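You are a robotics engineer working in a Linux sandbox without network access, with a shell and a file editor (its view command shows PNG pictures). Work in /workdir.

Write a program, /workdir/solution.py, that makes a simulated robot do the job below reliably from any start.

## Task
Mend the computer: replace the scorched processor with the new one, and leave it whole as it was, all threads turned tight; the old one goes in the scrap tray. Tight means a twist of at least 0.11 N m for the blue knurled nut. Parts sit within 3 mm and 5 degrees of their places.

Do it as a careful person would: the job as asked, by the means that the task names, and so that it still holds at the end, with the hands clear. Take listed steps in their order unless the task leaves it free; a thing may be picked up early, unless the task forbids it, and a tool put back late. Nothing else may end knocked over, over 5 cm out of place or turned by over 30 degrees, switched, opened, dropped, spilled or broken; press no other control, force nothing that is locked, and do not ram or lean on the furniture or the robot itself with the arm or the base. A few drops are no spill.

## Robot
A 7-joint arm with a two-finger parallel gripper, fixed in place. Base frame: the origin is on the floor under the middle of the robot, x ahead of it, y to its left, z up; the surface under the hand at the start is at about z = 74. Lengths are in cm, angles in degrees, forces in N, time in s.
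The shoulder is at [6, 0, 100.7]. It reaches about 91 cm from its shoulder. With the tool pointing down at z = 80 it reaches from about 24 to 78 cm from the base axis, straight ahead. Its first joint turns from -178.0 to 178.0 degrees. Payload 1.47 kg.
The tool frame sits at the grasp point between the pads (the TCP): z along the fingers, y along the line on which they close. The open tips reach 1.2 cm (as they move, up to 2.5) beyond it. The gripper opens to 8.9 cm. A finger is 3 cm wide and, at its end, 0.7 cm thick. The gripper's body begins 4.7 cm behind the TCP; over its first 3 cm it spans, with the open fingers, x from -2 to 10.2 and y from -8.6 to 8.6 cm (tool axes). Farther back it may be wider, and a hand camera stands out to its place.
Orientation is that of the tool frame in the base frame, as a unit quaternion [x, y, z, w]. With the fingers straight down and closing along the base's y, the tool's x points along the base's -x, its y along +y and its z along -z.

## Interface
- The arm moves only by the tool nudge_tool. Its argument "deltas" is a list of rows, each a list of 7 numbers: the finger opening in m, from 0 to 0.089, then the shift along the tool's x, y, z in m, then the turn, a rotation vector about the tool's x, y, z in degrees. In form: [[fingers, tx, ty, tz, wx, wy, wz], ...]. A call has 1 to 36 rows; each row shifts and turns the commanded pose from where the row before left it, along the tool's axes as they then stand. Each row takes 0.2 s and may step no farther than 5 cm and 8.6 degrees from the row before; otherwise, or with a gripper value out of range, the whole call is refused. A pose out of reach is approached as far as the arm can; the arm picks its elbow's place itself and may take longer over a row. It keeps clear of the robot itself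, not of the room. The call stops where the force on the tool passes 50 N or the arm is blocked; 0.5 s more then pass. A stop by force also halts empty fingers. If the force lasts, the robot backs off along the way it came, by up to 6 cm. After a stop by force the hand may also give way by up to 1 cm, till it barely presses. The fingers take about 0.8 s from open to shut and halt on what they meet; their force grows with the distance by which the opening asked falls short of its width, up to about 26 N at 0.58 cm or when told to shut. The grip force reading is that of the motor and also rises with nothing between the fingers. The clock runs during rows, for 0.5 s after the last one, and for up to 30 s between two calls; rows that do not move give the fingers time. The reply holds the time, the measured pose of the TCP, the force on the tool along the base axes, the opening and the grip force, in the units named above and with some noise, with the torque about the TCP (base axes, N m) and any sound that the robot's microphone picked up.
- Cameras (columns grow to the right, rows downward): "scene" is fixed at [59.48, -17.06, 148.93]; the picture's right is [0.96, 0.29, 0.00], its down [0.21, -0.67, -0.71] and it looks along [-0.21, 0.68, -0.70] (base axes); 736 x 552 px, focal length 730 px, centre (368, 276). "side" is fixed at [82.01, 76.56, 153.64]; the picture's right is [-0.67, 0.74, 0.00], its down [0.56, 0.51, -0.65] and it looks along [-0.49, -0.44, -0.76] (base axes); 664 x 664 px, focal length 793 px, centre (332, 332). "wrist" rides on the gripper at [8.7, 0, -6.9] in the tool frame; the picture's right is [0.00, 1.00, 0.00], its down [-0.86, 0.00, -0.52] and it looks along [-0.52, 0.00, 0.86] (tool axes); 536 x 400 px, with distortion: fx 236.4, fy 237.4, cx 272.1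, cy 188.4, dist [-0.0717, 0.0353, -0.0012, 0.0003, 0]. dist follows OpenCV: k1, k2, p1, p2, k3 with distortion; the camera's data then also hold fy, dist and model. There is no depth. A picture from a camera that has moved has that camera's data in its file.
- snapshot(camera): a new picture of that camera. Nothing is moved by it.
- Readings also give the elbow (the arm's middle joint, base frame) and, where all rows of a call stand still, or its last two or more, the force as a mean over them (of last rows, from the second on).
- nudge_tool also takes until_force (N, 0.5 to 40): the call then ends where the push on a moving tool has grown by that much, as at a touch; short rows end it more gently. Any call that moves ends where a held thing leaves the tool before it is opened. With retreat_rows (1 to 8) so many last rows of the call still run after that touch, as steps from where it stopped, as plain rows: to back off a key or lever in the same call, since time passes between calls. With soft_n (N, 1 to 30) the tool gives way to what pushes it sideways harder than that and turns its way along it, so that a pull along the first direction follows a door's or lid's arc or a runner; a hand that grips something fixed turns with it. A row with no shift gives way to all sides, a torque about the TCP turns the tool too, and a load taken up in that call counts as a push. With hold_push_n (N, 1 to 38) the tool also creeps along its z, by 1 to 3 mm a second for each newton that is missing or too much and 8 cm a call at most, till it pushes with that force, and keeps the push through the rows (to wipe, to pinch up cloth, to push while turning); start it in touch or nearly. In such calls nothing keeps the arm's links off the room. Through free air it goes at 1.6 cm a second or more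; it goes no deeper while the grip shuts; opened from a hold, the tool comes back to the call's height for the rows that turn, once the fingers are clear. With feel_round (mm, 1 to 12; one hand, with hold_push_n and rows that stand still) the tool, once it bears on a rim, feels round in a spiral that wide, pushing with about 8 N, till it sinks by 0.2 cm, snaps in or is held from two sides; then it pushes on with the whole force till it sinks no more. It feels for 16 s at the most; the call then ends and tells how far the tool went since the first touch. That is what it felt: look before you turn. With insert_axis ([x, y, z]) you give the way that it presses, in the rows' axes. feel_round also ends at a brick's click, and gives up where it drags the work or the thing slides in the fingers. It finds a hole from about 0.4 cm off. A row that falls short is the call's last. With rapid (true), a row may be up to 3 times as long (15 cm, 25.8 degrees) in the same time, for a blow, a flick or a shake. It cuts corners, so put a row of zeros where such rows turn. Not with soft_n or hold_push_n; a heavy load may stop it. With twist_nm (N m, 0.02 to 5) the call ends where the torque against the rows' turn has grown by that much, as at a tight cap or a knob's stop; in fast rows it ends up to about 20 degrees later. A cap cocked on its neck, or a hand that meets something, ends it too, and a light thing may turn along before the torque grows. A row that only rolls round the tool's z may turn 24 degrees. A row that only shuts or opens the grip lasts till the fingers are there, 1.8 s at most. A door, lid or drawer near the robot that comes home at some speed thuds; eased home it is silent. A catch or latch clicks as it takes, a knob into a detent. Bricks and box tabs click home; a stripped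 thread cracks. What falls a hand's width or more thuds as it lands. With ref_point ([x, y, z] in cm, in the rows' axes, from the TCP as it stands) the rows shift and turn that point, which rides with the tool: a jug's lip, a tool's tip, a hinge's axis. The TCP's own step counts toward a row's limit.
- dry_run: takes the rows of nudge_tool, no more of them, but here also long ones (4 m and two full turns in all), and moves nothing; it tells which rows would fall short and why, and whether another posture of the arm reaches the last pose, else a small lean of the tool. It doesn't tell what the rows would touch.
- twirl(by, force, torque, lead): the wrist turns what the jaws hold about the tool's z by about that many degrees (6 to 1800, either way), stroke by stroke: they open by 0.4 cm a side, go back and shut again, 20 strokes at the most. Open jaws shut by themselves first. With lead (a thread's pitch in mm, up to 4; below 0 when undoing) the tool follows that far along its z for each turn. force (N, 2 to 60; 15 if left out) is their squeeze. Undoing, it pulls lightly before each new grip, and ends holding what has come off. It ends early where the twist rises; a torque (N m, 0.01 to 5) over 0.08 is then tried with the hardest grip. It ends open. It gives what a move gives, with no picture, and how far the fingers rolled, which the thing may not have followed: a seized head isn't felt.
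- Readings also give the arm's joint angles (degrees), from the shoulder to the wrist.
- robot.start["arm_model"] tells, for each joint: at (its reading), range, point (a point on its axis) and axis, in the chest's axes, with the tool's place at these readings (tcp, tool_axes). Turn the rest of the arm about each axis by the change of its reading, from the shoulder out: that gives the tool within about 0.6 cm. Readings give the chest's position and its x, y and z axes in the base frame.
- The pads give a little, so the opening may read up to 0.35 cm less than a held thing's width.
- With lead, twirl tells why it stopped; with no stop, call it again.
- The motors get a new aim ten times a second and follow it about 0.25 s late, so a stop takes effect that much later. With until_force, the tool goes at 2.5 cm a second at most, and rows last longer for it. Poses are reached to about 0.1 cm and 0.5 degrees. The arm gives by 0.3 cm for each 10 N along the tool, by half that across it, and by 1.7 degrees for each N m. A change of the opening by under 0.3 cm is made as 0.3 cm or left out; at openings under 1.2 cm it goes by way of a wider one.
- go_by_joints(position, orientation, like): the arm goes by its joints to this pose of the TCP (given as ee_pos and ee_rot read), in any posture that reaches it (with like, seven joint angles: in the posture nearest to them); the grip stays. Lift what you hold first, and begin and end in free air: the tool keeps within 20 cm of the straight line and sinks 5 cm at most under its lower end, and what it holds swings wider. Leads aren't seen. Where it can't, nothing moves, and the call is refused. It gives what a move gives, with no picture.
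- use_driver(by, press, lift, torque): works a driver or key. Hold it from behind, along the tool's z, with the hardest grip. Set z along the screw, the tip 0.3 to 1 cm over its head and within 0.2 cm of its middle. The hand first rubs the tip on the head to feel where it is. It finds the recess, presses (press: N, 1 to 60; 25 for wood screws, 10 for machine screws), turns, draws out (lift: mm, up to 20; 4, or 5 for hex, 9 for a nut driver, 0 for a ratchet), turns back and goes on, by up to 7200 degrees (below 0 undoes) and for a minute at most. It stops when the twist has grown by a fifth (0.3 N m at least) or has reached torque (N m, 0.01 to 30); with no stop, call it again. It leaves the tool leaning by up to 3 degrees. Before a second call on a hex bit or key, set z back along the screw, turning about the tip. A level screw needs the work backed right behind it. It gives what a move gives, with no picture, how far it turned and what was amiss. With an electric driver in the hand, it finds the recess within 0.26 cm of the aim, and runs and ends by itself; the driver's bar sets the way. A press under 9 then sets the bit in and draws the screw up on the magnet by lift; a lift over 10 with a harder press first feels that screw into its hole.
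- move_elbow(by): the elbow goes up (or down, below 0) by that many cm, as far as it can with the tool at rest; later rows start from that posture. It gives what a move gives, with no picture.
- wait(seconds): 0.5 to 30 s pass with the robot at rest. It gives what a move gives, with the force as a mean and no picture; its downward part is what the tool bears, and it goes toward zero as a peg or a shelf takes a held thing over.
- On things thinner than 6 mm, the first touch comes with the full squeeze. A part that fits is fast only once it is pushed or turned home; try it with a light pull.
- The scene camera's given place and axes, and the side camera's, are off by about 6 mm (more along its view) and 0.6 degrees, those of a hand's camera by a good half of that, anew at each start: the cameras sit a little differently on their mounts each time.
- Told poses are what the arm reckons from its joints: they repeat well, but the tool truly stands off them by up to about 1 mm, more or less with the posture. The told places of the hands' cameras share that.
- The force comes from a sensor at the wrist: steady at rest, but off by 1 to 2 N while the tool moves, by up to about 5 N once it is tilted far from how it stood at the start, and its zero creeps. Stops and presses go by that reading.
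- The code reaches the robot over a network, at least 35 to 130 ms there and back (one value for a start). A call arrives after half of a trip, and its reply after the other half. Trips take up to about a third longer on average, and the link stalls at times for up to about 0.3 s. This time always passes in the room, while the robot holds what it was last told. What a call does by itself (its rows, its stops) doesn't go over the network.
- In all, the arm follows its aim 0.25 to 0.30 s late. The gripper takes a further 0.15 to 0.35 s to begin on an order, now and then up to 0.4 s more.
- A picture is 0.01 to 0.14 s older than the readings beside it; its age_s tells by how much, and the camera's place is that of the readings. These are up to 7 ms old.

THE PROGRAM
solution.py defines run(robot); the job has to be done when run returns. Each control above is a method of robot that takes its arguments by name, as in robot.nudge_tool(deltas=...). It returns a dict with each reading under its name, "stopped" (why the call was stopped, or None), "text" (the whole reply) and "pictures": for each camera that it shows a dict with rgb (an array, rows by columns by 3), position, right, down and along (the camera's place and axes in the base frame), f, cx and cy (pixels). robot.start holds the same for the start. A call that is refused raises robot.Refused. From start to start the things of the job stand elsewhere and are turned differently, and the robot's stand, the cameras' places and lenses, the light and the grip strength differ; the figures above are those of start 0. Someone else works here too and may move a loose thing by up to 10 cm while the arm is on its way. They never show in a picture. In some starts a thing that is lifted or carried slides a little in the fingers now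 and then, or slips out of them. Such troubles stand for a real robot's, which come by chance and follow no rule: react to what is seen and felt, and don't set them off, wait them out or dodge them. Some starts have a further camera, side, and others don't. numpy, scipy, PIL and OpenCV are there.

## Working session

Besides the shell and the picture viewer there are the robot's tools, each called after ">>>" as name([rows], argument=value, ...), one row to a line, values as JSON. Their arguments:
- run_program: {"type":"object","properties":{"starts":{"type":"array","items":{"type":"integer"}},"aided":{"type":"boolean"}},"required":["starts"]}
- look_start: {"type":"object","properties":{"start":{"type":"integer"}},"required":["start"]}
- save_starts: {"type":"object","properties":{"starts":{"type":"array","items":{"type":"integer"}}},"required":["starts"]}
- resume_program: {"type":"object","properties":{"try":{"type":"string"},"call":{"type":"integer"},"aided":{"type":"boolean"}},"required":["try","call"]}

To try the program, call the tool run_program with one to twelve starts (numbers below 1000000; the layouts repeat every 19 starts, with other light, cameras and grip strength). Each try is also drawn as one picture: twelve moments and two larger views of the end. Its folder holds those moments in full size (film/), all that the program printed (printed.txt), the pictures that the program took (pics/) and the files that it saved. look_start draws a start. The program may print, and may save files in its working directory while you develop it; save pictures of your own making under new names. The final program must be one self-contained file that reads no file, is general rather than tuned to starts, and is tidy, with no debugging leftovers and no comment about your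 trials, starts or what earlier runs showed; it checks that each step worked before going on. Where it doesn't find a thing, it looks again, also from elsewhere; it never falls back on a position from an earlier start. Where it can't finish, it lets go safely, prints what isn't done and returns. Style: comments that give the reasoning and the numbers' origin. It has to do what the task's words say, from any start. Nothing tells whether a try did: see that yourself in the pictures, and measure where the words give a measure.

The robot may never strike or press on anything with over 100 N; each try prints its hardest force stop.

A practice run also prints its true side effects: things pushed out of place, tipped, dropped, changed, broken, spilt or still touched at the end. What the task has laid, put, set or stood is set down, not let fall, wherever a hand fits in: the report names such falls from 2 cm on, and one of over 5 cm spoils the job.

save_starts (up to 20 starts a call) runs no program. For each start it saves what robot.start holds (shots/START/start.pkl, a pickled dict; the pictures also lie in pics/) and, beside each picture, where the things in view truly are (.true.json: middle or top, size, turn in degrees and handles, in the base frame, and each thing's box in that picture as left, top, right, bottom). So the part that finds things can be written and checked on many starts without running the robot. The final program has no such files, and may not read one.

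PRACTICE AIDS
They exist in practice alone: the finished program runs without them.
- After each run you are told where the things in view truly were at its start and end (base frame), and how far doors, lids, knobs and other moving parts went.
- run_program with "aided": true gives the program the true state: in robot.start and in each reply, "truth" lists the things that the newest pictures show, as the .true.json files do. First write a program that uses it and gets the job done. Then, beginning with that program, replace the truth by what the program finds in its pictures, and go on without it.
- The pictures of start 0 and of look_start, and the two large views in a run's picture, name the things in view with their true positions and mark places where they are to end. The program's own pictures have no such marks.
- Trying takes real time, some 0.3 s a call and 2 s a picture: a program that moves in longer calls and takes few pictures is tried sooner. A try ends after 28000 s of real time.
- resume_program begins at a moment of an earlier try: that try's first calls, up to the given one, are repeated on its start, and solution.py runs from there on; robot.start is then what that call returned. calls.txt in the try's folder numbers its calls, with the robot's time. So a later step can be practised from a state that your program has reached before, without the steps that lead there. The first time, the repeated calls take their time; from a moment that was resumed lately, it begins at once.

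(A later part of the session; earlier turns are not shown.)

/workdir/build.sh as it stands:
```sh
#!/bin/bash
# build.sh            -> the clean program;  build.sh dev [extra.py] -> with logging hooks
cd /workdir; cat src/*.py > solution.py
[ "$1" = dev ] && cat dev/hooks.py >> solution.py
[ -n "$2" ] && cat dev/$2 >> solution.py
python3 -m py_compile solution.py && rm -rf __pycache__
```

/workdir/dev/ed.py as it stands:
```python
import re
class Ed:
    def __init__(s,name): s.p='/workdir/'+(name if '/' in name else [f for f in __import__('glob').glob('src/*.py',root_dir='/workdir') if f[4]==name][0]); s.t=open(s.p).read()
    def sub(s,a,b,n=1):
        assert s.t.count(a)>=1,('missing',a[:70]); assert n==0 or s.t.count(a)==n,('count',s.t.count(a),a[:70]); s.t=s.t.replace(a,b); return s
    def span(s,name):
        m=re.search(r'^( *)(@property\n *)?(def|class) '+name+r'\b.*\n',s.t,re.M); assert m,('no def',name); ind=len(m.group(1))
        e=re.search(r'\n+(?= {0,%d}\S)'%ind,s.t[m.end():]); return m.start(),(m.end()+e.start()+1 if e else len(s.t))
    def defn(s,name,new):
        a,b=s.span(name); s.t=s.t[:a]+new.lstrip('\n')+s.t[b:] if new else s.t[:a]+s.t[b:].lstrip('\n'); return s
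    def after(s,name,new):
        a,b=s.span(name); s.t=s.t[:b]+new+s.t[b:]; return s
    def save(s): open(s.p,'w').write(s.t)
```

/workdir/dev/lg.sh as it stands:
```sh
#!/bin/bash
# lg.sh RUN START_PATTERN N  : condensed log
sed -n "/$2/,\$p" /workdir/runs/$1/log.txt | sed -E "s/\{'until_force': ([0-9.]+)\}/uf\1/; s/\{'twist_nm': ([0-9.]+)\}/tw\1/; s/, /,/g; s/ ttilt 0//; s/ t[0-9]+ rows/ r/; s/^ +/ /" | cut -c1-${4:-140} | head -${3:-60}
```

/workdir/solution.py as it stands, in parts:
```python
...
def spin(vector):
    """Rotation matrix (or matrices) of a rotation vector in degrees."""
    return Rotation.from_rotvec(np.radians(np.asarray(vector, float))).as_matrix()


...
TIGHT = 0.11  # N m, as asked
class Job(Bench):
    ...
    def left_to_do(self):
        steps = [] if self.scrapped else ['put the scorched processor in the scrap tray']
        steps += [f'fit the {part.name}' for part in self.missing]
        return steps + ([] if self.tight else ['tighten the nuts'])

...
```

>>> run_program(starts=[200,201,202,203,204,205,206,207,208,209,210,211])

```text
start 200: the program ran to its end; ended at 1276 s after 693 calls; force stops 0; side effects: none; picture: runs/031_start200/film.png
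truly, at the start (base frame, cm): new processor middle [40.0, 62.4, 76.1], turned -72.0 degrees; finned cooling block middle [51.3, 44.2, 78.7], turned -45.0 degrees; processor fan middle [51.3, 44.2, 81.3], turned -45.0 degrees; blue knurled nut middle [48.0, 47.4, 83.0], turned -45.0 degrees; blue knurled nut middle [54.5, 40.9, 83.0], turned -45.0 degrees; scrap tray top [60.8, 25.6, 74.4], turned -41.0 degrees; processor carrier middle [40.0, 62.4, 74.9], turned -72.0 degrees
truly, at the end (base frame, cm): new processor middle [51.2, 44.2, 76.8], turned -45.0 degrees; finned cooling block middle [51.2, 44.1, 78.7], turned -45.0 degrees; processor fan middle [51.2, 44.1, 81.3], turned -45.0 degrees; blue knurled nut middle [48.0, 47.4, 83.0], turned -146.0 degrees; blue knurled nut middle [54.5, 40.8, 83.0], turned -132.0 degrees; scorched processor middle [60.8, 25.8, 74.7], turned -105.0 degrees; scrap tray top [60.8, 25.6, 74.4], turned -41.0 degrees; open computer case middle [51.2, 44.1, 78.6], turned -45.0 degrees; computer leaflet middle [74.6, 60.9, 87.3], turned -34.0 degrees; scrap tray middle [60.8, 25.6, 75.2], turned -41.0 degrees; processor carrier middle [40.0, 62.4, 74.9], turned -72.0 degrees
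Done: the new processor is in, and both nuts are tight.

start 201: the program ran to its end; ended at 1577 s after 911 calls; force stops 0; side effects: none; picture: runs/031_start201/film.png
truly, at the start (base frame, cm): new processor middle [39.0, 57.1, 76.1], turned -62.0 degrees; finned cooling block middle [47.7, 40.7, 78.7], turned -45.0 degrees; processor fan middle [47.7, 40.7, 81.3], turned -45.0 degrees; blue knurled nut middle [44.5, 43.9, 83.0], turned -45.0 degrees; blue knurled nut middle [51.0, 37.4, 83.0], turned -45.0 degrees; scrap tray top [61.1, 21.6, 74.4], turned -52.0 degrees; open computer case middle [47.7, 40.7, 78.6], turned -45.0 degrees; scrap tray middle [61.1, 21.6, 75.2], turned -52.0 degrees; processor carrier middle [39.0, 57.1, 74.9], turned -62.0 degrees
truly, at the end (base frame, cm): new processor middle [47.7, 40.5, 76.8], turned -45.0 degrees; finned cooling block middle [47.7, 40.6, 78.7], turned -45.0 degrees; processor fan middle [47.7, 40.6, 81.3], turned -45.0 degrees; blue knurled nut middle [44.4, 43.8, 83.0], turned -148.0 degrees; blue knurled nut middle [50.9, 37.3, 83.0], turned -148.0 degrees; scorched processor middle [61.1, 21.8, 74.7], turned -41.0 degrees; scrap tray top [61.1, 21.6, 74.4], turned -52.0 degrees; open computer case middle [47.7, 40.6, 78.6], turned -45.0 degrees; processor carrier middle [39.0, 57.1, 74.9], turned -62.0 degrees; computer leaflet middle [72.6, 54.3, 87.3], turned -40.0 degrees; scrap tray middle [61.1, 21.6, 75.2], turned -52.0 degrees
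Mishap: a part slipped out of the fingers.
Mishap: a part slipped out of the fingers.
Done: the new processor is in, and both nuts are tight.

start 202: the program ran to its end; ended at 1293 s after 756 calls; force stops 0; side effects: none; picture: runs/031_start202/film.png
truly, at the start (base frame, cm): new processor middle [20.4, 54.1, 76.1], turned -24.0 degrees; finned cooling block middle [37.1, 37.1, 78.7], turned -45.0 degrees; processor fan middle [37.1, 37.1, 81.3], turned -45.0 degrees; blue knurled nut middle [33.9, 40.4, 83.0], turned -45.0 degrees; blue knurled nut middle [40.4, 33.9, 83.0], turned -45.0 degrees; scrap tray top [56.5, 21.0, 74.4], turned -40.0 degrees; open computer case middle [37.1, 37.1, 78.6], turned -45.0 degrees; scrap tray middle [56.5, 21.0, 75.2], turned -40.0 degrees; computer leaflet middle [62.2, 54.7, 87.3], turned -60.0 degrees
truly, at the end (base frame, cm): new processor middle [37.1, 37.1, 76.8], turned -45.0 degrees; finned cooling block middle [37.1, 37.2, 78.7], turned -45.0 degrees; processor fan middle [37.1, 37.1, 81.3], turned -45.0 degrees; blue knurled nut middle [33.9, 40.3, 83.0], turned -136.0 degrees; blue knurled nut middle [40.4, 33.8, 83.0], turned -141.0 degrees; scorched processor middle [56.5, 21.3, 74.7], turned -105.0 degrees; scrap tray top [56.5, 21.0, 74.4], turned -40.0 degrees; open computer case middle [37.1, 37.1, 78.6], turned -45.0 degrees; computer leaflet middle [62.2, 54.7, 87.3], turned -60.0 degrees; processor carrier middle [20.4, 54.1, 74.9], turned -24.0 degrees; scrap tray middle [56.5, 21.0, 75.2], turned -40.0 degrees
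Mishap: the blue nut is not where it was.
Done: the new processor is in, and both nuts are tight.

start 203: the program ran to its end; ended at 1238 s after 706 calls; force stops 0; side effects: none; picture: runs/031_start203/film.png
truly, at the start (base frame, cm): new processor middle [28.2, 62.9, 76.1], turned -58.0 degrees; finned cooling block middle [44.2, 44.2, 78.7], turned -45.0 degrees; processor fan middle [44.2, 44.2, 81.3], turned -45.0 degrees; blue knurled nut middle [40.9, 47.4, 83.0], turned -45.0 degrees; blue knurled nut middle [47.4, 40.9, 83.0], turned -45.0 degrees; scrap tray top [69.2, 36.0, 74.4], turned -38.0 degrees; open computer case middle [44.2, 44.2, 78.6], turned -45.0 degrees
truly, at the end (base frame, cm): new processor middle [44.2, 44.1, 76.8], turned -45.0 degrees; finned cooling block middle [44.2, 44.1, 78.7], turned -45.0 degrees; processor fan middle [44.2, 44.1, 81.3], turned -45.0 degrees; blue knurled nut middle [40.9, 47.4, 83.0], turned 2.0 degrees; blue knurled nut middle [47.4, 40.9, 83.0], turned -141.0 degrees; scorched processor middle [69.1, 35.9, 74.7], turned -105.0 degrees; scrap tray top [69.2, 36.0, 74.4], turned -38.0 degrees; open computer case middle [44.2, 44.1, 78.6], turned -45.0 degrees; computer leaflet middle [53.7, 68.1, 87.3], turned -44.0 degrees; processor carrier middle [28.2, 62.9, 74.9], turned -58.0 degrees; scrap tray middle [69.2, 36.0, 75.2], turned -38.0 degrees
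Done: the new processor is in, and both nuts are tight.

start 204: the program ran to its end; ended at 1291 s after 726 calls; force stops 0; side effects: none; picture: runs/031_start204/film.png
truly, at the start (base frame, cm): new processor middle [19.7, 60.0, 76.1], turned -25.0 degrees; finned cooling block middle [37.1, 44.2, 78.7], turned -45.0 degrees; processor fan middle [37.1, 44.2, 81.3], turned -45.0 degrees; blue knurled nut middle [33.9, 47.4, 83.0], turned -45.0 degrees; blue knurled nut middle [40.4, 40.9, 83.0], turned -45.0 degrees; scrap tray top [48.5, 26.0, 74.4], turned -22.0 degrees
truly, at the end (base frame, cm): new processor middle [37.1, 44.2, 76.8], turned -45.0 degrees; finned cooling block middle [37.1, 44.2, 78.7], turned -45.0 degrees; processor fan middle [37.1, 44.1, 81.3], turned -45.0 degrees; blue knurled nut middle [33.9, 47.4, 83.0], turned -4.0 degrees; blue knurled nut middle [40.4, 40.9, 83.0], turned -129.0 degrees; scorched processor middle [48.6, 26.2, 74.7], turned -104.0 degrees; scrap tray top [48.5, 26.0, 74.4], turned -22.0 degrees; open computer case middle [37.1, 44.1, 78.6], turned -45.0 degrees; computer leaflet middle [58.7, 59.3, 87.3], turned -48.0 degrees; scrap tray middle [48.5, 26.0, 75.2], turned -22.0 degrees; processor carrier middle [19.7, 60.0, 74.9], turned -25.0 degrees
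Done: the new processor is in, and both nuts are tight.

start 205: the program ran to its end; ended at 1267 s after 714 calls; force stops 0; side effects: none; picture: runs/031_start205/film.png
truly, at the start (base frame, cm): new processor middle [29.4, 59.2, 76.1], turned -65.0 degrees; finned cooling block middle [44.2, 44.2, 78.7], turned -45.0 degrees; processor fan middle [44.2, 44.2, 81.3], turned -45.0 degrees; blue knurled nut middle [40.9, 47.4, 83.0], turned -45.0 degrees; blue knurled nut middle [47.4, 40.9, 83.0], turned -45.0 degrees; scrap tray top [62.0, 32.4, 74.4], turned -47.0 degrees; processor carrier middle [29.4, 59.2, 74.9], turned -65.0 degrees; open computer case middle [44.2, 44.2, 78.6], turned -45.0 degrees; spacer tube middle [13.0, 87.7, 79.0], turned -45.0 degrees
truly, at the end (base frame, cm): new processor middle [44.1, 44.1, 76.8], turned -45.0 degrees; finned cooling block middle [44.2, 44.2, 78.7], turned -45.0 degrees; processor fan middle [44.2, 44.1, 81.3], turned -45.0 degrees; blue knurled nut middle [40.9, 47.4, 83.0], turned -14.0 degrees; blue knurled nut middle [47.4, 40.9, 83.0], turned -136.0 degrees; scorched processor middle [62.0, 32.4, 74.7], turned -105.0 degrees; scrap tray top [62.0, 32.4, 74.4], turned -47.0 degrees; open computer case middle [44.2, 44.1, 78.6], turned -45.0 degrees; scrap tray middle [62.0, 32.4, 75.2], turned -47.0 degrees; processor carrier middle [29.4, 59.2, 74.9], turned -65.0 degrees; computer leaflet middle [69.4, 63.6, 87.3], turned -62.0 degrees
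Done: the new processor is in, and both nuts are tight.

start 206: the program ran to its end; ended at 1497 s after 876 calls; force stops 0; side effects: none; picture: runs/031_start206/film.png
truly, at the start (base frame, cm): new processor middle [44.3, 14.0, 76.1], turned -91.0 degrees; finned cooling block middle [47.5, -5.0, 78.7], turned -90.0 degrees; processor fan middle [47.5, -5.0, 81.3], turned -90.0 degrees; blue knurled nut middle [47.5, -0.4, 83.0], turned -90.0 degrees; blue knurled nut middle [47.5, -9.6, 83.0], turned -90.0 degrees; scrap tray top [52.2, -23.7, 74.4], turned -85.0 degrees; scrap tray middle [52.2, -23.7, 75.2], turned -85.0 degrees; open computer case middle [47.5, -5.0, 78.6], turned -90.0 degrees; computer leaflet middle [76.7, -7.9, 87.3], turned -100.0 degrees
truly, at the end (base frame, cm): new processor middle [47.4, -5.0, 76.8], turned -90.0 degrees; finned cooling block middle [47.3, -4.9, 78.7], turned -90.0 degrees; processor fan middle [47.4, -5.1, 81.3], turned -90.0 degrees; blue knurled nut middle [47.4, -0.4, 83.0], turned 156.0 degrees; blue knurled nut middle [47.4, -9.6, 83.0], turned -162.0 degrees; scorched processor middle [52.2, -23.6, 74.7], turned -78.0 degrees; scrap tray top [52.3, -23.7, 74.4], turned -85.0 degrees; open computer case middle [47.4, -5.0, 78.6], turned -90.0 degrees; scrap tray middle [52.3, -23.7, 75.2], turned -85.0 degrees; processor carrier middle [44.3, 14.0, 74.9], turned -91.0 degrees; computer leaflet middle [76.7, -7.9, 87.3], turned -100.0 degrees
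Mishap: a part slipped out of the fingers.
Mishap: a part slipped out of the fingers.
Done: the new processor is in, and both nuts are tight.

start 207: the program ran to its end; ended at 1334 s after 735 calls; force stops 0; side effects: none; picture: runs/031_start207/film.png
truly, at the start (base frame, cm): new processor middle [25.2, 67.4, 76.1], turned -36.0 degrees; finned cooling block middle [40.7, 47.7, 78.7], turned -45.0 degrees; processor fan middle [40.7, 47.7, 81.3], turned -45.0 degrees; blue knurled nut middle [37.4, 51.0, 83.0], turned -45.0 degrees; blue knurled nut middle [43.9, 44.5, 83.0], turned -45.0 degrees; scrap tray top [55.3, 30.0, 74.4], turned -83.0 degrees; scrap tray middle [55.3, 30.0, 75.2], turned -83.0 degrees
truly, at the end (base frame, cm): new processor middle [40.7, 47.7, 76.8], turned -45.0 degrees; finned cooling block middle [40.7, 47.6, 78.7], turned -45.0 degrees; processor fan middle [40.6, 47.6, 81.3], turned -45.0 degrees; blue knurled nut middle [37.4, 50.9, 83.0], turned 1.0 degrees; blue knurled nut middle [43.9, 44.4, 83.0], turned -134.0 degrees; scorched processor middle [55.2, 30.2, 74.7], turned -15.0 degrees; scrap tray top [55.3, 30.0, 74.4], turned -83.0 degrees; open computer case middle [40.6, 47.7, 78.6], turned -45.0 degrees; scrap tray middle [55.3, 30.0, 75.2], turned -83.0 degrees; processor carrier middle [25.2, 67.4, 74.9], turned -36.0 degrees; computer leaflet middle [67.0, 68.0, 87.3], turned -52.0 degrees
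Mishap: a part slipped out of the fingers.
Done: the new processor is in, and both nuts are tight.

start 208: the program ran to its end; ended at 1255 s after 724 calls; force stops 0; side effects: none; picture: runs/031_start208/film.png
truly, at the start (base frame, cm): new processor middle [33.8, 61.8, 76.1], turned -65.0 degrees; finned cooling block middle [44.2, 44.2, 78.7], turned -45.0 degrees; processor fan middle [44.2, 44.2, 81.3], turned -45.0 degrees; blue knurled nut middle [40.9, 47.4, 83.0], turned -45.0 degrees; blue knurled nut middle [47.4, 40.9, 83.0], turned -45.0 degrees; scrap tray top [58.9, 30.7, 74.4], turned -42.0 degrees; open computer case middle [44.2, 44.2, 78.6], turned -45.0 degrees; processor carrier middle [33.8, 61.8, 74.9], turned -65.0 degrees
truly, at the end (base frame, cm): new processor middle [44.2, 44.1, 76.8], turned -45.0 degrees; finned cooling block middle [44.1, 44.1, 78.7], turned -45.0 degrees; processor fan middle [44.1, 44.1, 81.3], turned -45.0 degrees; blue knurled nut middle [40.9, 47.3, 83.0], turned -21.0 degrees; blue knurled nut middle [47.4, 40.8, 83.0], turned -131.0 degrees; scorched processor middle [58.9, 30.7, 74.7], turned -105.0 degrees; scrap tray top [58.9, 30.7, 74.4], turned -42.0 degrees; open computer case middle [44.1, 44.1, 78.6], turned -45.0 degrees; scrap tray middle [58.9, 30.7, 75.2], turned -42.0 degrees; computer leaflet middle [70.5, 55.9, 87.3], turned -38.0 degrees; processor carrier middle [33.8, 61.8, 74.9], turned -65.0 degrees
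Done: the new processor is in, and both nuts are tight.

start 209: the program ran to its end; ended at 1346 s after 776 calls; force stops 0; side effects: none; picture: runs/031_start209/film.png
truly, at the start (base frame, cm): new processor middle [29.5, 57.1, 76.1], turned -33.0 degrees; finned cooling block middle [40.7, 40.7, 78.7], turned -45.0 degrees; processor fan middle [40.7, 40.7, 81.3], turned -45.0 degrees; blue knurled nut middle [37.4, 43.9, 83.0], turned -45.0 degrees; blue knurled nut middle [43.9, 37.4, 83.0], turned -45.0 degrees; scrap tray top [61.8, 30.0, 74.4], turned -45.0 degrees; processor carrier middle [29.5, 57.1, 74.9], turned -33.0 degrees; open computer case middle [40.7, 40.7, 78.6], turned -45.0 degrees; spacer tube middle [9.5, 84.1, 79.0], turned -45.0 degrees
truly, at the end (base frame, cm): new processor middle [40.6, 40.6, 76.8], turned -45.0 degrees; finned cooling block middle [40.6, 40.6, 78.7], turned -45.0 degrees; processor fan middle [40.7, 40.6, 81.3], turned -45.0 degrees; blue knurled nut middle [37.4, 43.8, 83.0], turned -13.0 degrees; blue knurled nut middle [43.9, 37.3, 83.0], turned -140.0 degrees; scorched processor middle [61.9, 31.1, 74.7], turned -111.0 degrees; scrap tray top [61.8, 30.0, 74.4], turned -45.0 degrees; open computer case middle [40.6, 40.6, 78.6], turned -45.0 degrees; processor carrier middle [29.5, 57.1, 74.9], turned -33.0 degrees; computer leaflet middle [63.9, 58.1, 87.3], turned -31.0 degrees; scrap tray middle [61.8, 30.0, 75.2], turned -45.0 degrees
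Mishap: a part slipped out of the fingers.
Mishap: a part slipped out of the fingers.
Done: the new processor is in, and both nuts are tight.

start 210: the program ran to its end; ended at 1435 s after 823 calls; force stops 0; side effects: none; picture: runs/031_start210/film.png
truly, at the start (base frame, cm): new processor middle [55.0, 27.0, 76.1], turned -85.0 degrees; finned cooling block middle [47.5, 10.0, 78.7], turned -90.0 degrees; processor fan middle [47.5, 10.0, 81.3], turned -90.0 degrees; blue knurled nut middle [47.5, 14.6, 83.0], turned -90.0 degrees; blue knurled nut middle [47.5, 5.4, 83.0], turned -90.0 degrees; scrap tray top [52.2, -13.4, 74.4], turned -108.0 degrees; processor carrier middle [55.0, 27.0, 74.9], turned -85.0 degrees; open computer case middle [47.5, 10.0, 78.6], turned -90.0 degrees; spacer tube middle [56.2, 62.8, 79.0], turned -90.0 degrees
truly, at the end (base frame, cm): new processor middle [47.4, 10.0, 76.8], turned -90.0 degrees; finned cooling block middle [47.5, 10.0, 78.7], turned -90.0 degrees; processor fan middle [47.4, 10.0, 81.3], turned -90.0 degrees; blue knurled nut middle [47.4, 14.5, 83.0], turned -62.0 degrees; blue knurled nut middle [47.4, 5.3, 83.0], turned -173.0 degrees; scorched processor middle [52.2, -13.4, 74.7], turned -90.0 degrees; scrap tray top [52.2, -13.4, 74.4], turned -108.0 degrees; open computer case middle [47.4, 9.9, 78.6], turned -90.0 degrees; processor carrier middle [55.0, 27.0, 74.9], turned -85.0 degrees; computer leaflet middle [74.9, 5.4, 87.3], turned -79.0 degrees; scrap tray middle [52.2, -13.4, 75.2], turned -108.0 degrees
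Mishap: a part slipped out of the fingers.
Mishap: the cooling block is not where it was.
Mishap: the blue nut is not where it was.
Done: the new processor is in, and both nuts are tight.

start 211: the program ran to its end; ended at 1306 s after 747 calls; force stops 0; side effects: none; picture: runs/031_start211/film.png
truly, at the start (base frame, cm): new processor middle [33.1, 49.5, 76.1], turned -19.0 degrees; finned cooling block middle [51.3, 37.1, 78.7], turned -45.0 degrees; processor fan middle [51.3, 37.1, 81.3], turned -45.0 degrees; blue knurled nut middle [48.0, 40.4, 83.0], turned -45.0 degrees; blue knurled nut middle [54.5, 33.9, 83.0], turned -45.0 degrees; scrap tray top [71.2, 26.2, 74.4], turned -23.0 degrees
truly, at the end (base frame, cm): new processor middle [51.2, 37.1, 76.8], turned -45.0 degrees; finned cooling block middle [51.3, 37.1, 78.7], turned -45.0 degrees; processor fan middle [51.3, 37.0, 81.3], turned -45.0 degrees; blue knurled nut middle [48.0, 40.3, 83.0], turned -146.0 degrees; blue knurled nut middle [54.5, 33.8, 83.0], turned -149.0 degrees; scorched processor middle [70.4, 26.4, 74.7], turned -75.0 degrees; scrap tray top [71.2, 26.2, 74.4], turned -23.0 degrees; open computer case middle [51.2, 37.1, 78.6], turned -45.0 degrees; processor carrier middle [33.1, 49.5, 74.9], turned -19.0 degrees; scrap tray middle [71.2, 26.2, 75.2], turned -23.0 degrees; computer leaflet middle [72.3, 60.3, 87.3], turned -27.0 degrees
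Done: the new processor is in, and both nuts are tight.
```

View /workdir/runs/031_start210/film.png

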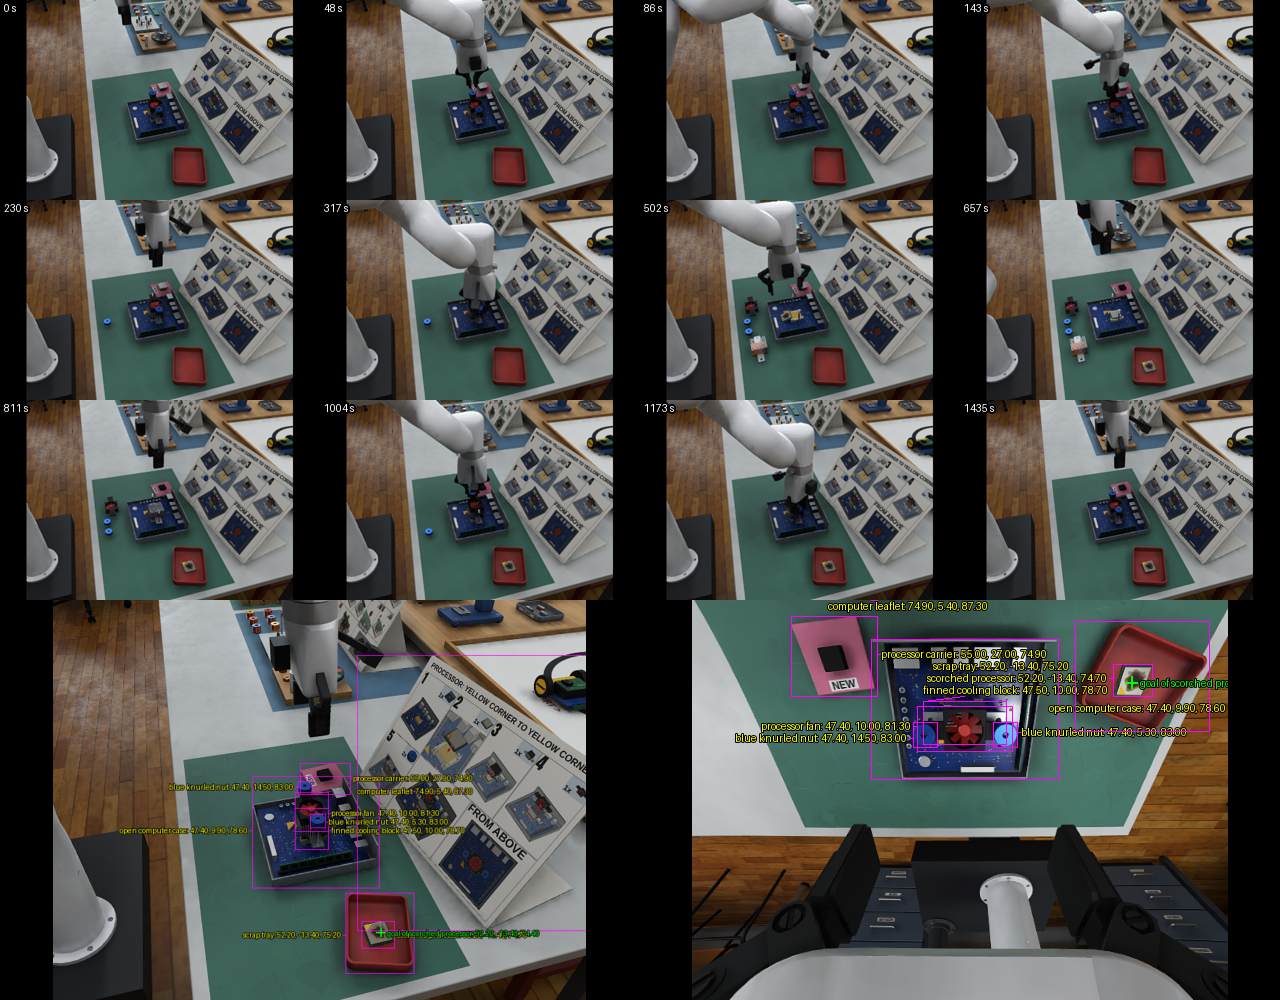

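```bash
cd /workdir && ls runs/031_start210 && tail -25 runs/031_start210/calls.txt | cut -c1-220; ls runs/031_start210/pics | tail -4; cat dev/tw.sh
```

```text
calls.txt
film
film.png
pics
printed.txt
solution.py
799 1397.1 s nudge_tool
800 1398.5 s nudge_tool
801 1400.4 s nudge_tool
802 1401.4 s nudge_tool
803 1401.5 s snapshot
804 1404.8 s nudge_tool
805 1405.8 s nudge_tool
806 1405.8 s snapshot
807 1409.1 s nudge_tool
808 1410.2 s nudge_tool
809 1410.2 s snapshot
810 1415.1 s nudge_tool
811 1416.1 s nudge_tool
812 1416.2 s snapshot
813 1419.4 s nudge_tool
814 1420.5 s nudge_tool
815 1420.5 s snapshot
816 1423.8 s nudge_tool
817 1424.8 s nudge_tool
818 1425.1 s snapshot
819 1431.6 s nudge_tool
820 1432.4 s go_by_joints
821 1433.9 s nudge_tool
822 1434.9 s nudge_tool
823 1434.9 s snapshot
879_wrist.json
879_wrist.png
884_wrist.json
884_wrist.png
#!/bin/bash
/workdir/dev/lg.sh $1 "^twist_home" 400 250 | grep -v -e fit -e settle -e uf2 -e exam -e sits -e overv -e '^fix' | sed -E 's/p\[[^]]*\]//; s/ w2.[45][0-9] g[0-9.]+//; s/@.*/STOP/; s/ r [12] \{\}//; s/F\[[^]]*\]//; s/#[0-9]+//; s/twist_home blue nut.*/\n>/; s/ r [0-9]+ tw0.1//; s/ +T/ /; s/ j7 (-?[0-9]+)\.[0-9]/@\1/' | tr -d '\n' | sed 's/>/\n>/g' | tr -s ' '; echo
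```

```bash
cd /workdir/dev && PYTHONPATH=. python3 - <<'E'
from ed import Ed
f=Ed('f')
f.sub('''        self.closings += [(spin([90, 0, 0]), 1.5, (-0.5, -0.5), (0.5, 0.5))]
''','''        self.closings += [(spin([90, 0, 0]), 1.5, (-0.5, -0.5), (0.5, 0.5))]
        self.twist = 0.0  # N m, as last measured
''').save()
h=Ed('h')
h.sub('''            high += self.arm.twist - idle > 1.3 * TIGHT
''','''            nut.twist = self.arm.twist - idle
            high += nut.twist > 1.3 * TIGHT
''')
h.sub('''    left = job.left_to_do()
    print(f"Not done: {'; '.join(left)}." if left else 'Done: the new processor is in, and both nuts are tight.')
''','''    left, twists = job.left_to_do(), ' and '.join(f'{nut.twist:.2f}' for nut in job.nuts)
    print(f"Not done: {'; '.join(left)}." if left else f'Done: the computer is mended; its nuts took {twists} N m.')
''').save()
E
cd /workdir && ./build.sh && python3 dev/smoke.py | head -4 && python3 dev/unused.py; awk 'length>120' solution.py; md5sum solution.py; cat src/b_models.py
```

```text
True 3
True 9
False 8
like [ 50. -19.   0. 118.   0.  81.   0.]
unused ['_']
undefined []
tidied {'frame'}
tidied {'frame'}
124c40fc877feed2b5c02f73134a351f  solution.py


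# ---------------------------------------------------------------- the hand and the things of the job
# The hand's main sizes are given; those of its links and of the things are measured from close pictures of them.

WIDE = 8.89  # the fingers' full opening


def fingertip(width):
    """How far the fingertips reach beyond the TCP: they swing on 5.5 cm links, from 1.2 cm when open to 2.5."""
    return np.sqrt(5.5 ** 2 - (3.55 - (WIDE - width) / 2) ** 2) - 3.0


@lru_cache(None)
def hand_shape(width, margin=0.0):
    """The gripper in the tool frame: its body, the camera on its bracket, and the fingers with their links."""
    tip, half, m = fingertip(width), width / 2, margin
    prisms = [box(-2.1, 2.1, -5.2, 5.2, -8.0, -4.7 + m, 'any'), box(-3.9, 3.9, -5.2, 5.2, -24.0, -8.0, 'any'),
              box(3.9, 11.0, -1.6, 1.6, -11.0, -6.1, 'any')]
    for s in (-1, 1):
        prisms += [box(-1.55 - m, 1.55 + m, s * (half - m), s * (half + 0.7 + m), tip - 3.9, tip + m, 'any'),
                   box(-1.0 - m, 1.0 + m, s * half, s * (half + 1.3 + m), tip - 4.6, tip - 0.9 + m, 'any'),
                   box(-1.55 - m, 1.55 + m, s * min(half + 0.3, 1.6), s * (half + 2.0 + m), -6.5, tip - 3.9 + m, 'any'),
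                   box(-1.0 - m, 1.0 + m, s * half, s * (half + 3.6 + m), -7.5, tip - 5.2 + m, 'any'),
                   box(-1.0 - m, 1.0 + m, s * half, s * (half + 4.2), -10.0, -4.9 + m, 'any')]
    return Shape(prisms)


@lru_cache(None)
def hand_points(width):
    return hand_shape(width).shell()


def case_shape():
    """Origin on the table under the socket; u runs along the studs, v toward the ports."""
    prisms = [box(-10, 10, -9.55, 9.55, 0, 0.3, 'any', 'none'),  # floor
              box(-9.2, 9.2, -8.7, 8.7, 1.44, 1.6, 'board', 'none'),
              box(-10, 10, -9.55, -9.3, 0, 2.6, 'any', 'none'),  # front wall
              box(-10, 10, 9.3, 9.55, 0, 6.0, 'any', 'none'),  # back wall
              box(8.3, 8.55, -7.7, 5.3, 1.6, 4.0, 'any', 'none'),  # memory
              box(-0.58, 4.58, -8.35, -7.47, 1.6, 2.5, 'grey', 'top'),  # power plug
              disc(-6.21, -6.81, 0.93, 1.6, 1.88, 'grey any any', 'top'),  # coin cell
              Prism([(-3.9, -3.93), (-1.84, -3.93), (-3.9, -1.87)], 1.6, 1.61, 'yellow', 'top'),  # corner mark
              box(-2.5, 2.5, -2, 2, 1.6, 2.44, 'grey', 'none'),  # socket
              box(-1.7, 1.7, -1.7, 1.7, 2.44, 2.45, 'yellow', 'top')]  # its pins
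    prisms += [box(u0, u1, 6.5, 8.67, 1.6, top, 'grey any any', 'top') for u0, u1, top in  # ports
               ((-8.3, -5.3, 4.5), (-3.9, -2.1, 3.9), (-1.3, 0.5, 3.9), (1.22, 4.4, 2.9), (5.8, 7.4, 3.5))]
    prisms += [disc(-8.2, 3.8 - 1.3 * k, 0.4, 1.6, 2.5, 'any', 'top') for k in range(7)]  # capacitors
    for s in (-1, 1):
        prisms += [box(9.72 * s, 10 * s, -9.55, 9.55, 0, 2.6, 'any', 'none'),  # side wall
                   disc(4.6 * s, 0, 0.25, 1.6, 9.3, 'any', 'none')]  # stud
        for t in (-1, 1):  # the socket's corner posts
            prisms += [box(1.3 * s, 2.5 * s, 2.06 * t, 2.5 * t, 1.6, 2.75, 'grey', 'top'),
                       box(2.06 * s, 2.5 * s, 1.3 * t, 2.06 * t, 1.6, 2.75, 'grey', 'top')]
    return Shape(prisms, 1.0)


def tray_shape():
    """The walls taper toward the foot, so only the rim is a true edge."""
    prisms = [box(-5.9, 5.9, -4.4, 4.4, 0, 0.4, 'red', 'none')]
    for s in (-1, 1):
        prisms += [box(5.9 * s, 6.5 * s, -4.6, 4.6, 0.9, 2.5, 'red', 'top'),
                   box(-6.1, 6.1, 4.4 * s, 5 * s, 0.9, 2.5, 'red', 'top')]
    return Shape(prisms, 1.0)


CASE, TRAY = case_shape(), tray_shape()
CARRIER = Shape([box(-4.25, 4.25, -4.25, 4.25, 0, 0.4, 'pink'),
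                 box(-1.4, 1.4, -1.4, 1.4, 0.4, 1.8, 'any', 'none')], 0.8)  # the foam under the new processor

# A part's origin is its middle. The fan and the block have an ear on each side, with a hole for a stud.
NUT = Shape([disc(0, 0, 1.29, -0.2, 0.73, 'nut'), disc(0, 0, 0.7, -0.75, -0.2, 'nut'),
             disc(0, 0, 0.31, -0.76, 0.74, 'any')], 0.4)
FAN = Shape([box(-2.48, 2.48, -2.48, 2.48, -0.9, 0.89, 'dark'), box(-5.48, 5.48, -1.08, 1.08, 0.5, 0.89, 'dark'),
             disc(0, 0, 2.1, 0.89, 0.9, 'blades', 'none')], 0.6)
BLOCK = Shape([box(-2.5, 2.5, -2.5, 2.5, -1.69, 1.72, 'fins any any'),
               box(-2.49, 2.49, -2.49, 2.49, -1.7, -1.69, 'copper', 'none'),
               box(-5.51, 5.51, -1.09, 1.09, -1.4, -1.15, 'grey')], 0.6)

# A processor is keyed: its yellow corner has to point to the mark on the board, as it does in these frames.
CHIP = Shape([box(-2, 2, -2, 2, -0.275, -0.2, 'chip', 'top'),
              box(-1.77, 1.77, -1.77, 1.77, -0.2, 0.15, 'grey any any', 'top'),
              Prism([(-1.76, -1.76), (-0.41, -1.76), (-1.76, -0.41)], 0.15, 0.16, 'yellow', 'top')], 0.4)
SCORCHED = Shape(CHIP.prisms + [disc(0, 0, 1.35, 0.15, 0.16, 'any', 'none')], 0.4)

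# Where the parts' middles sit in the case.
CHIP_SEAT, BLOCK_SEAT, FAN_SEAT = level(0, 0, 2.76), level(0, 0, 4.72), level(0, 0, 7.32)
NUT_SEATS = level(-4.6, 0, 9.0), level(4.6, 0, 9.0)
STACK = (BLOCK, BLOCK_SEAT), (FAN, FAN_SEAT), (NUT, NUT_SEATS[0]), (NUT, NUT_SEATS[1])
COMPUTER = Shape(CASE.prisms + [p.moved(seat[0, 3], seat[2, 3]) for shape, seat in STACK for p in shape.prisms], 1.3)
```

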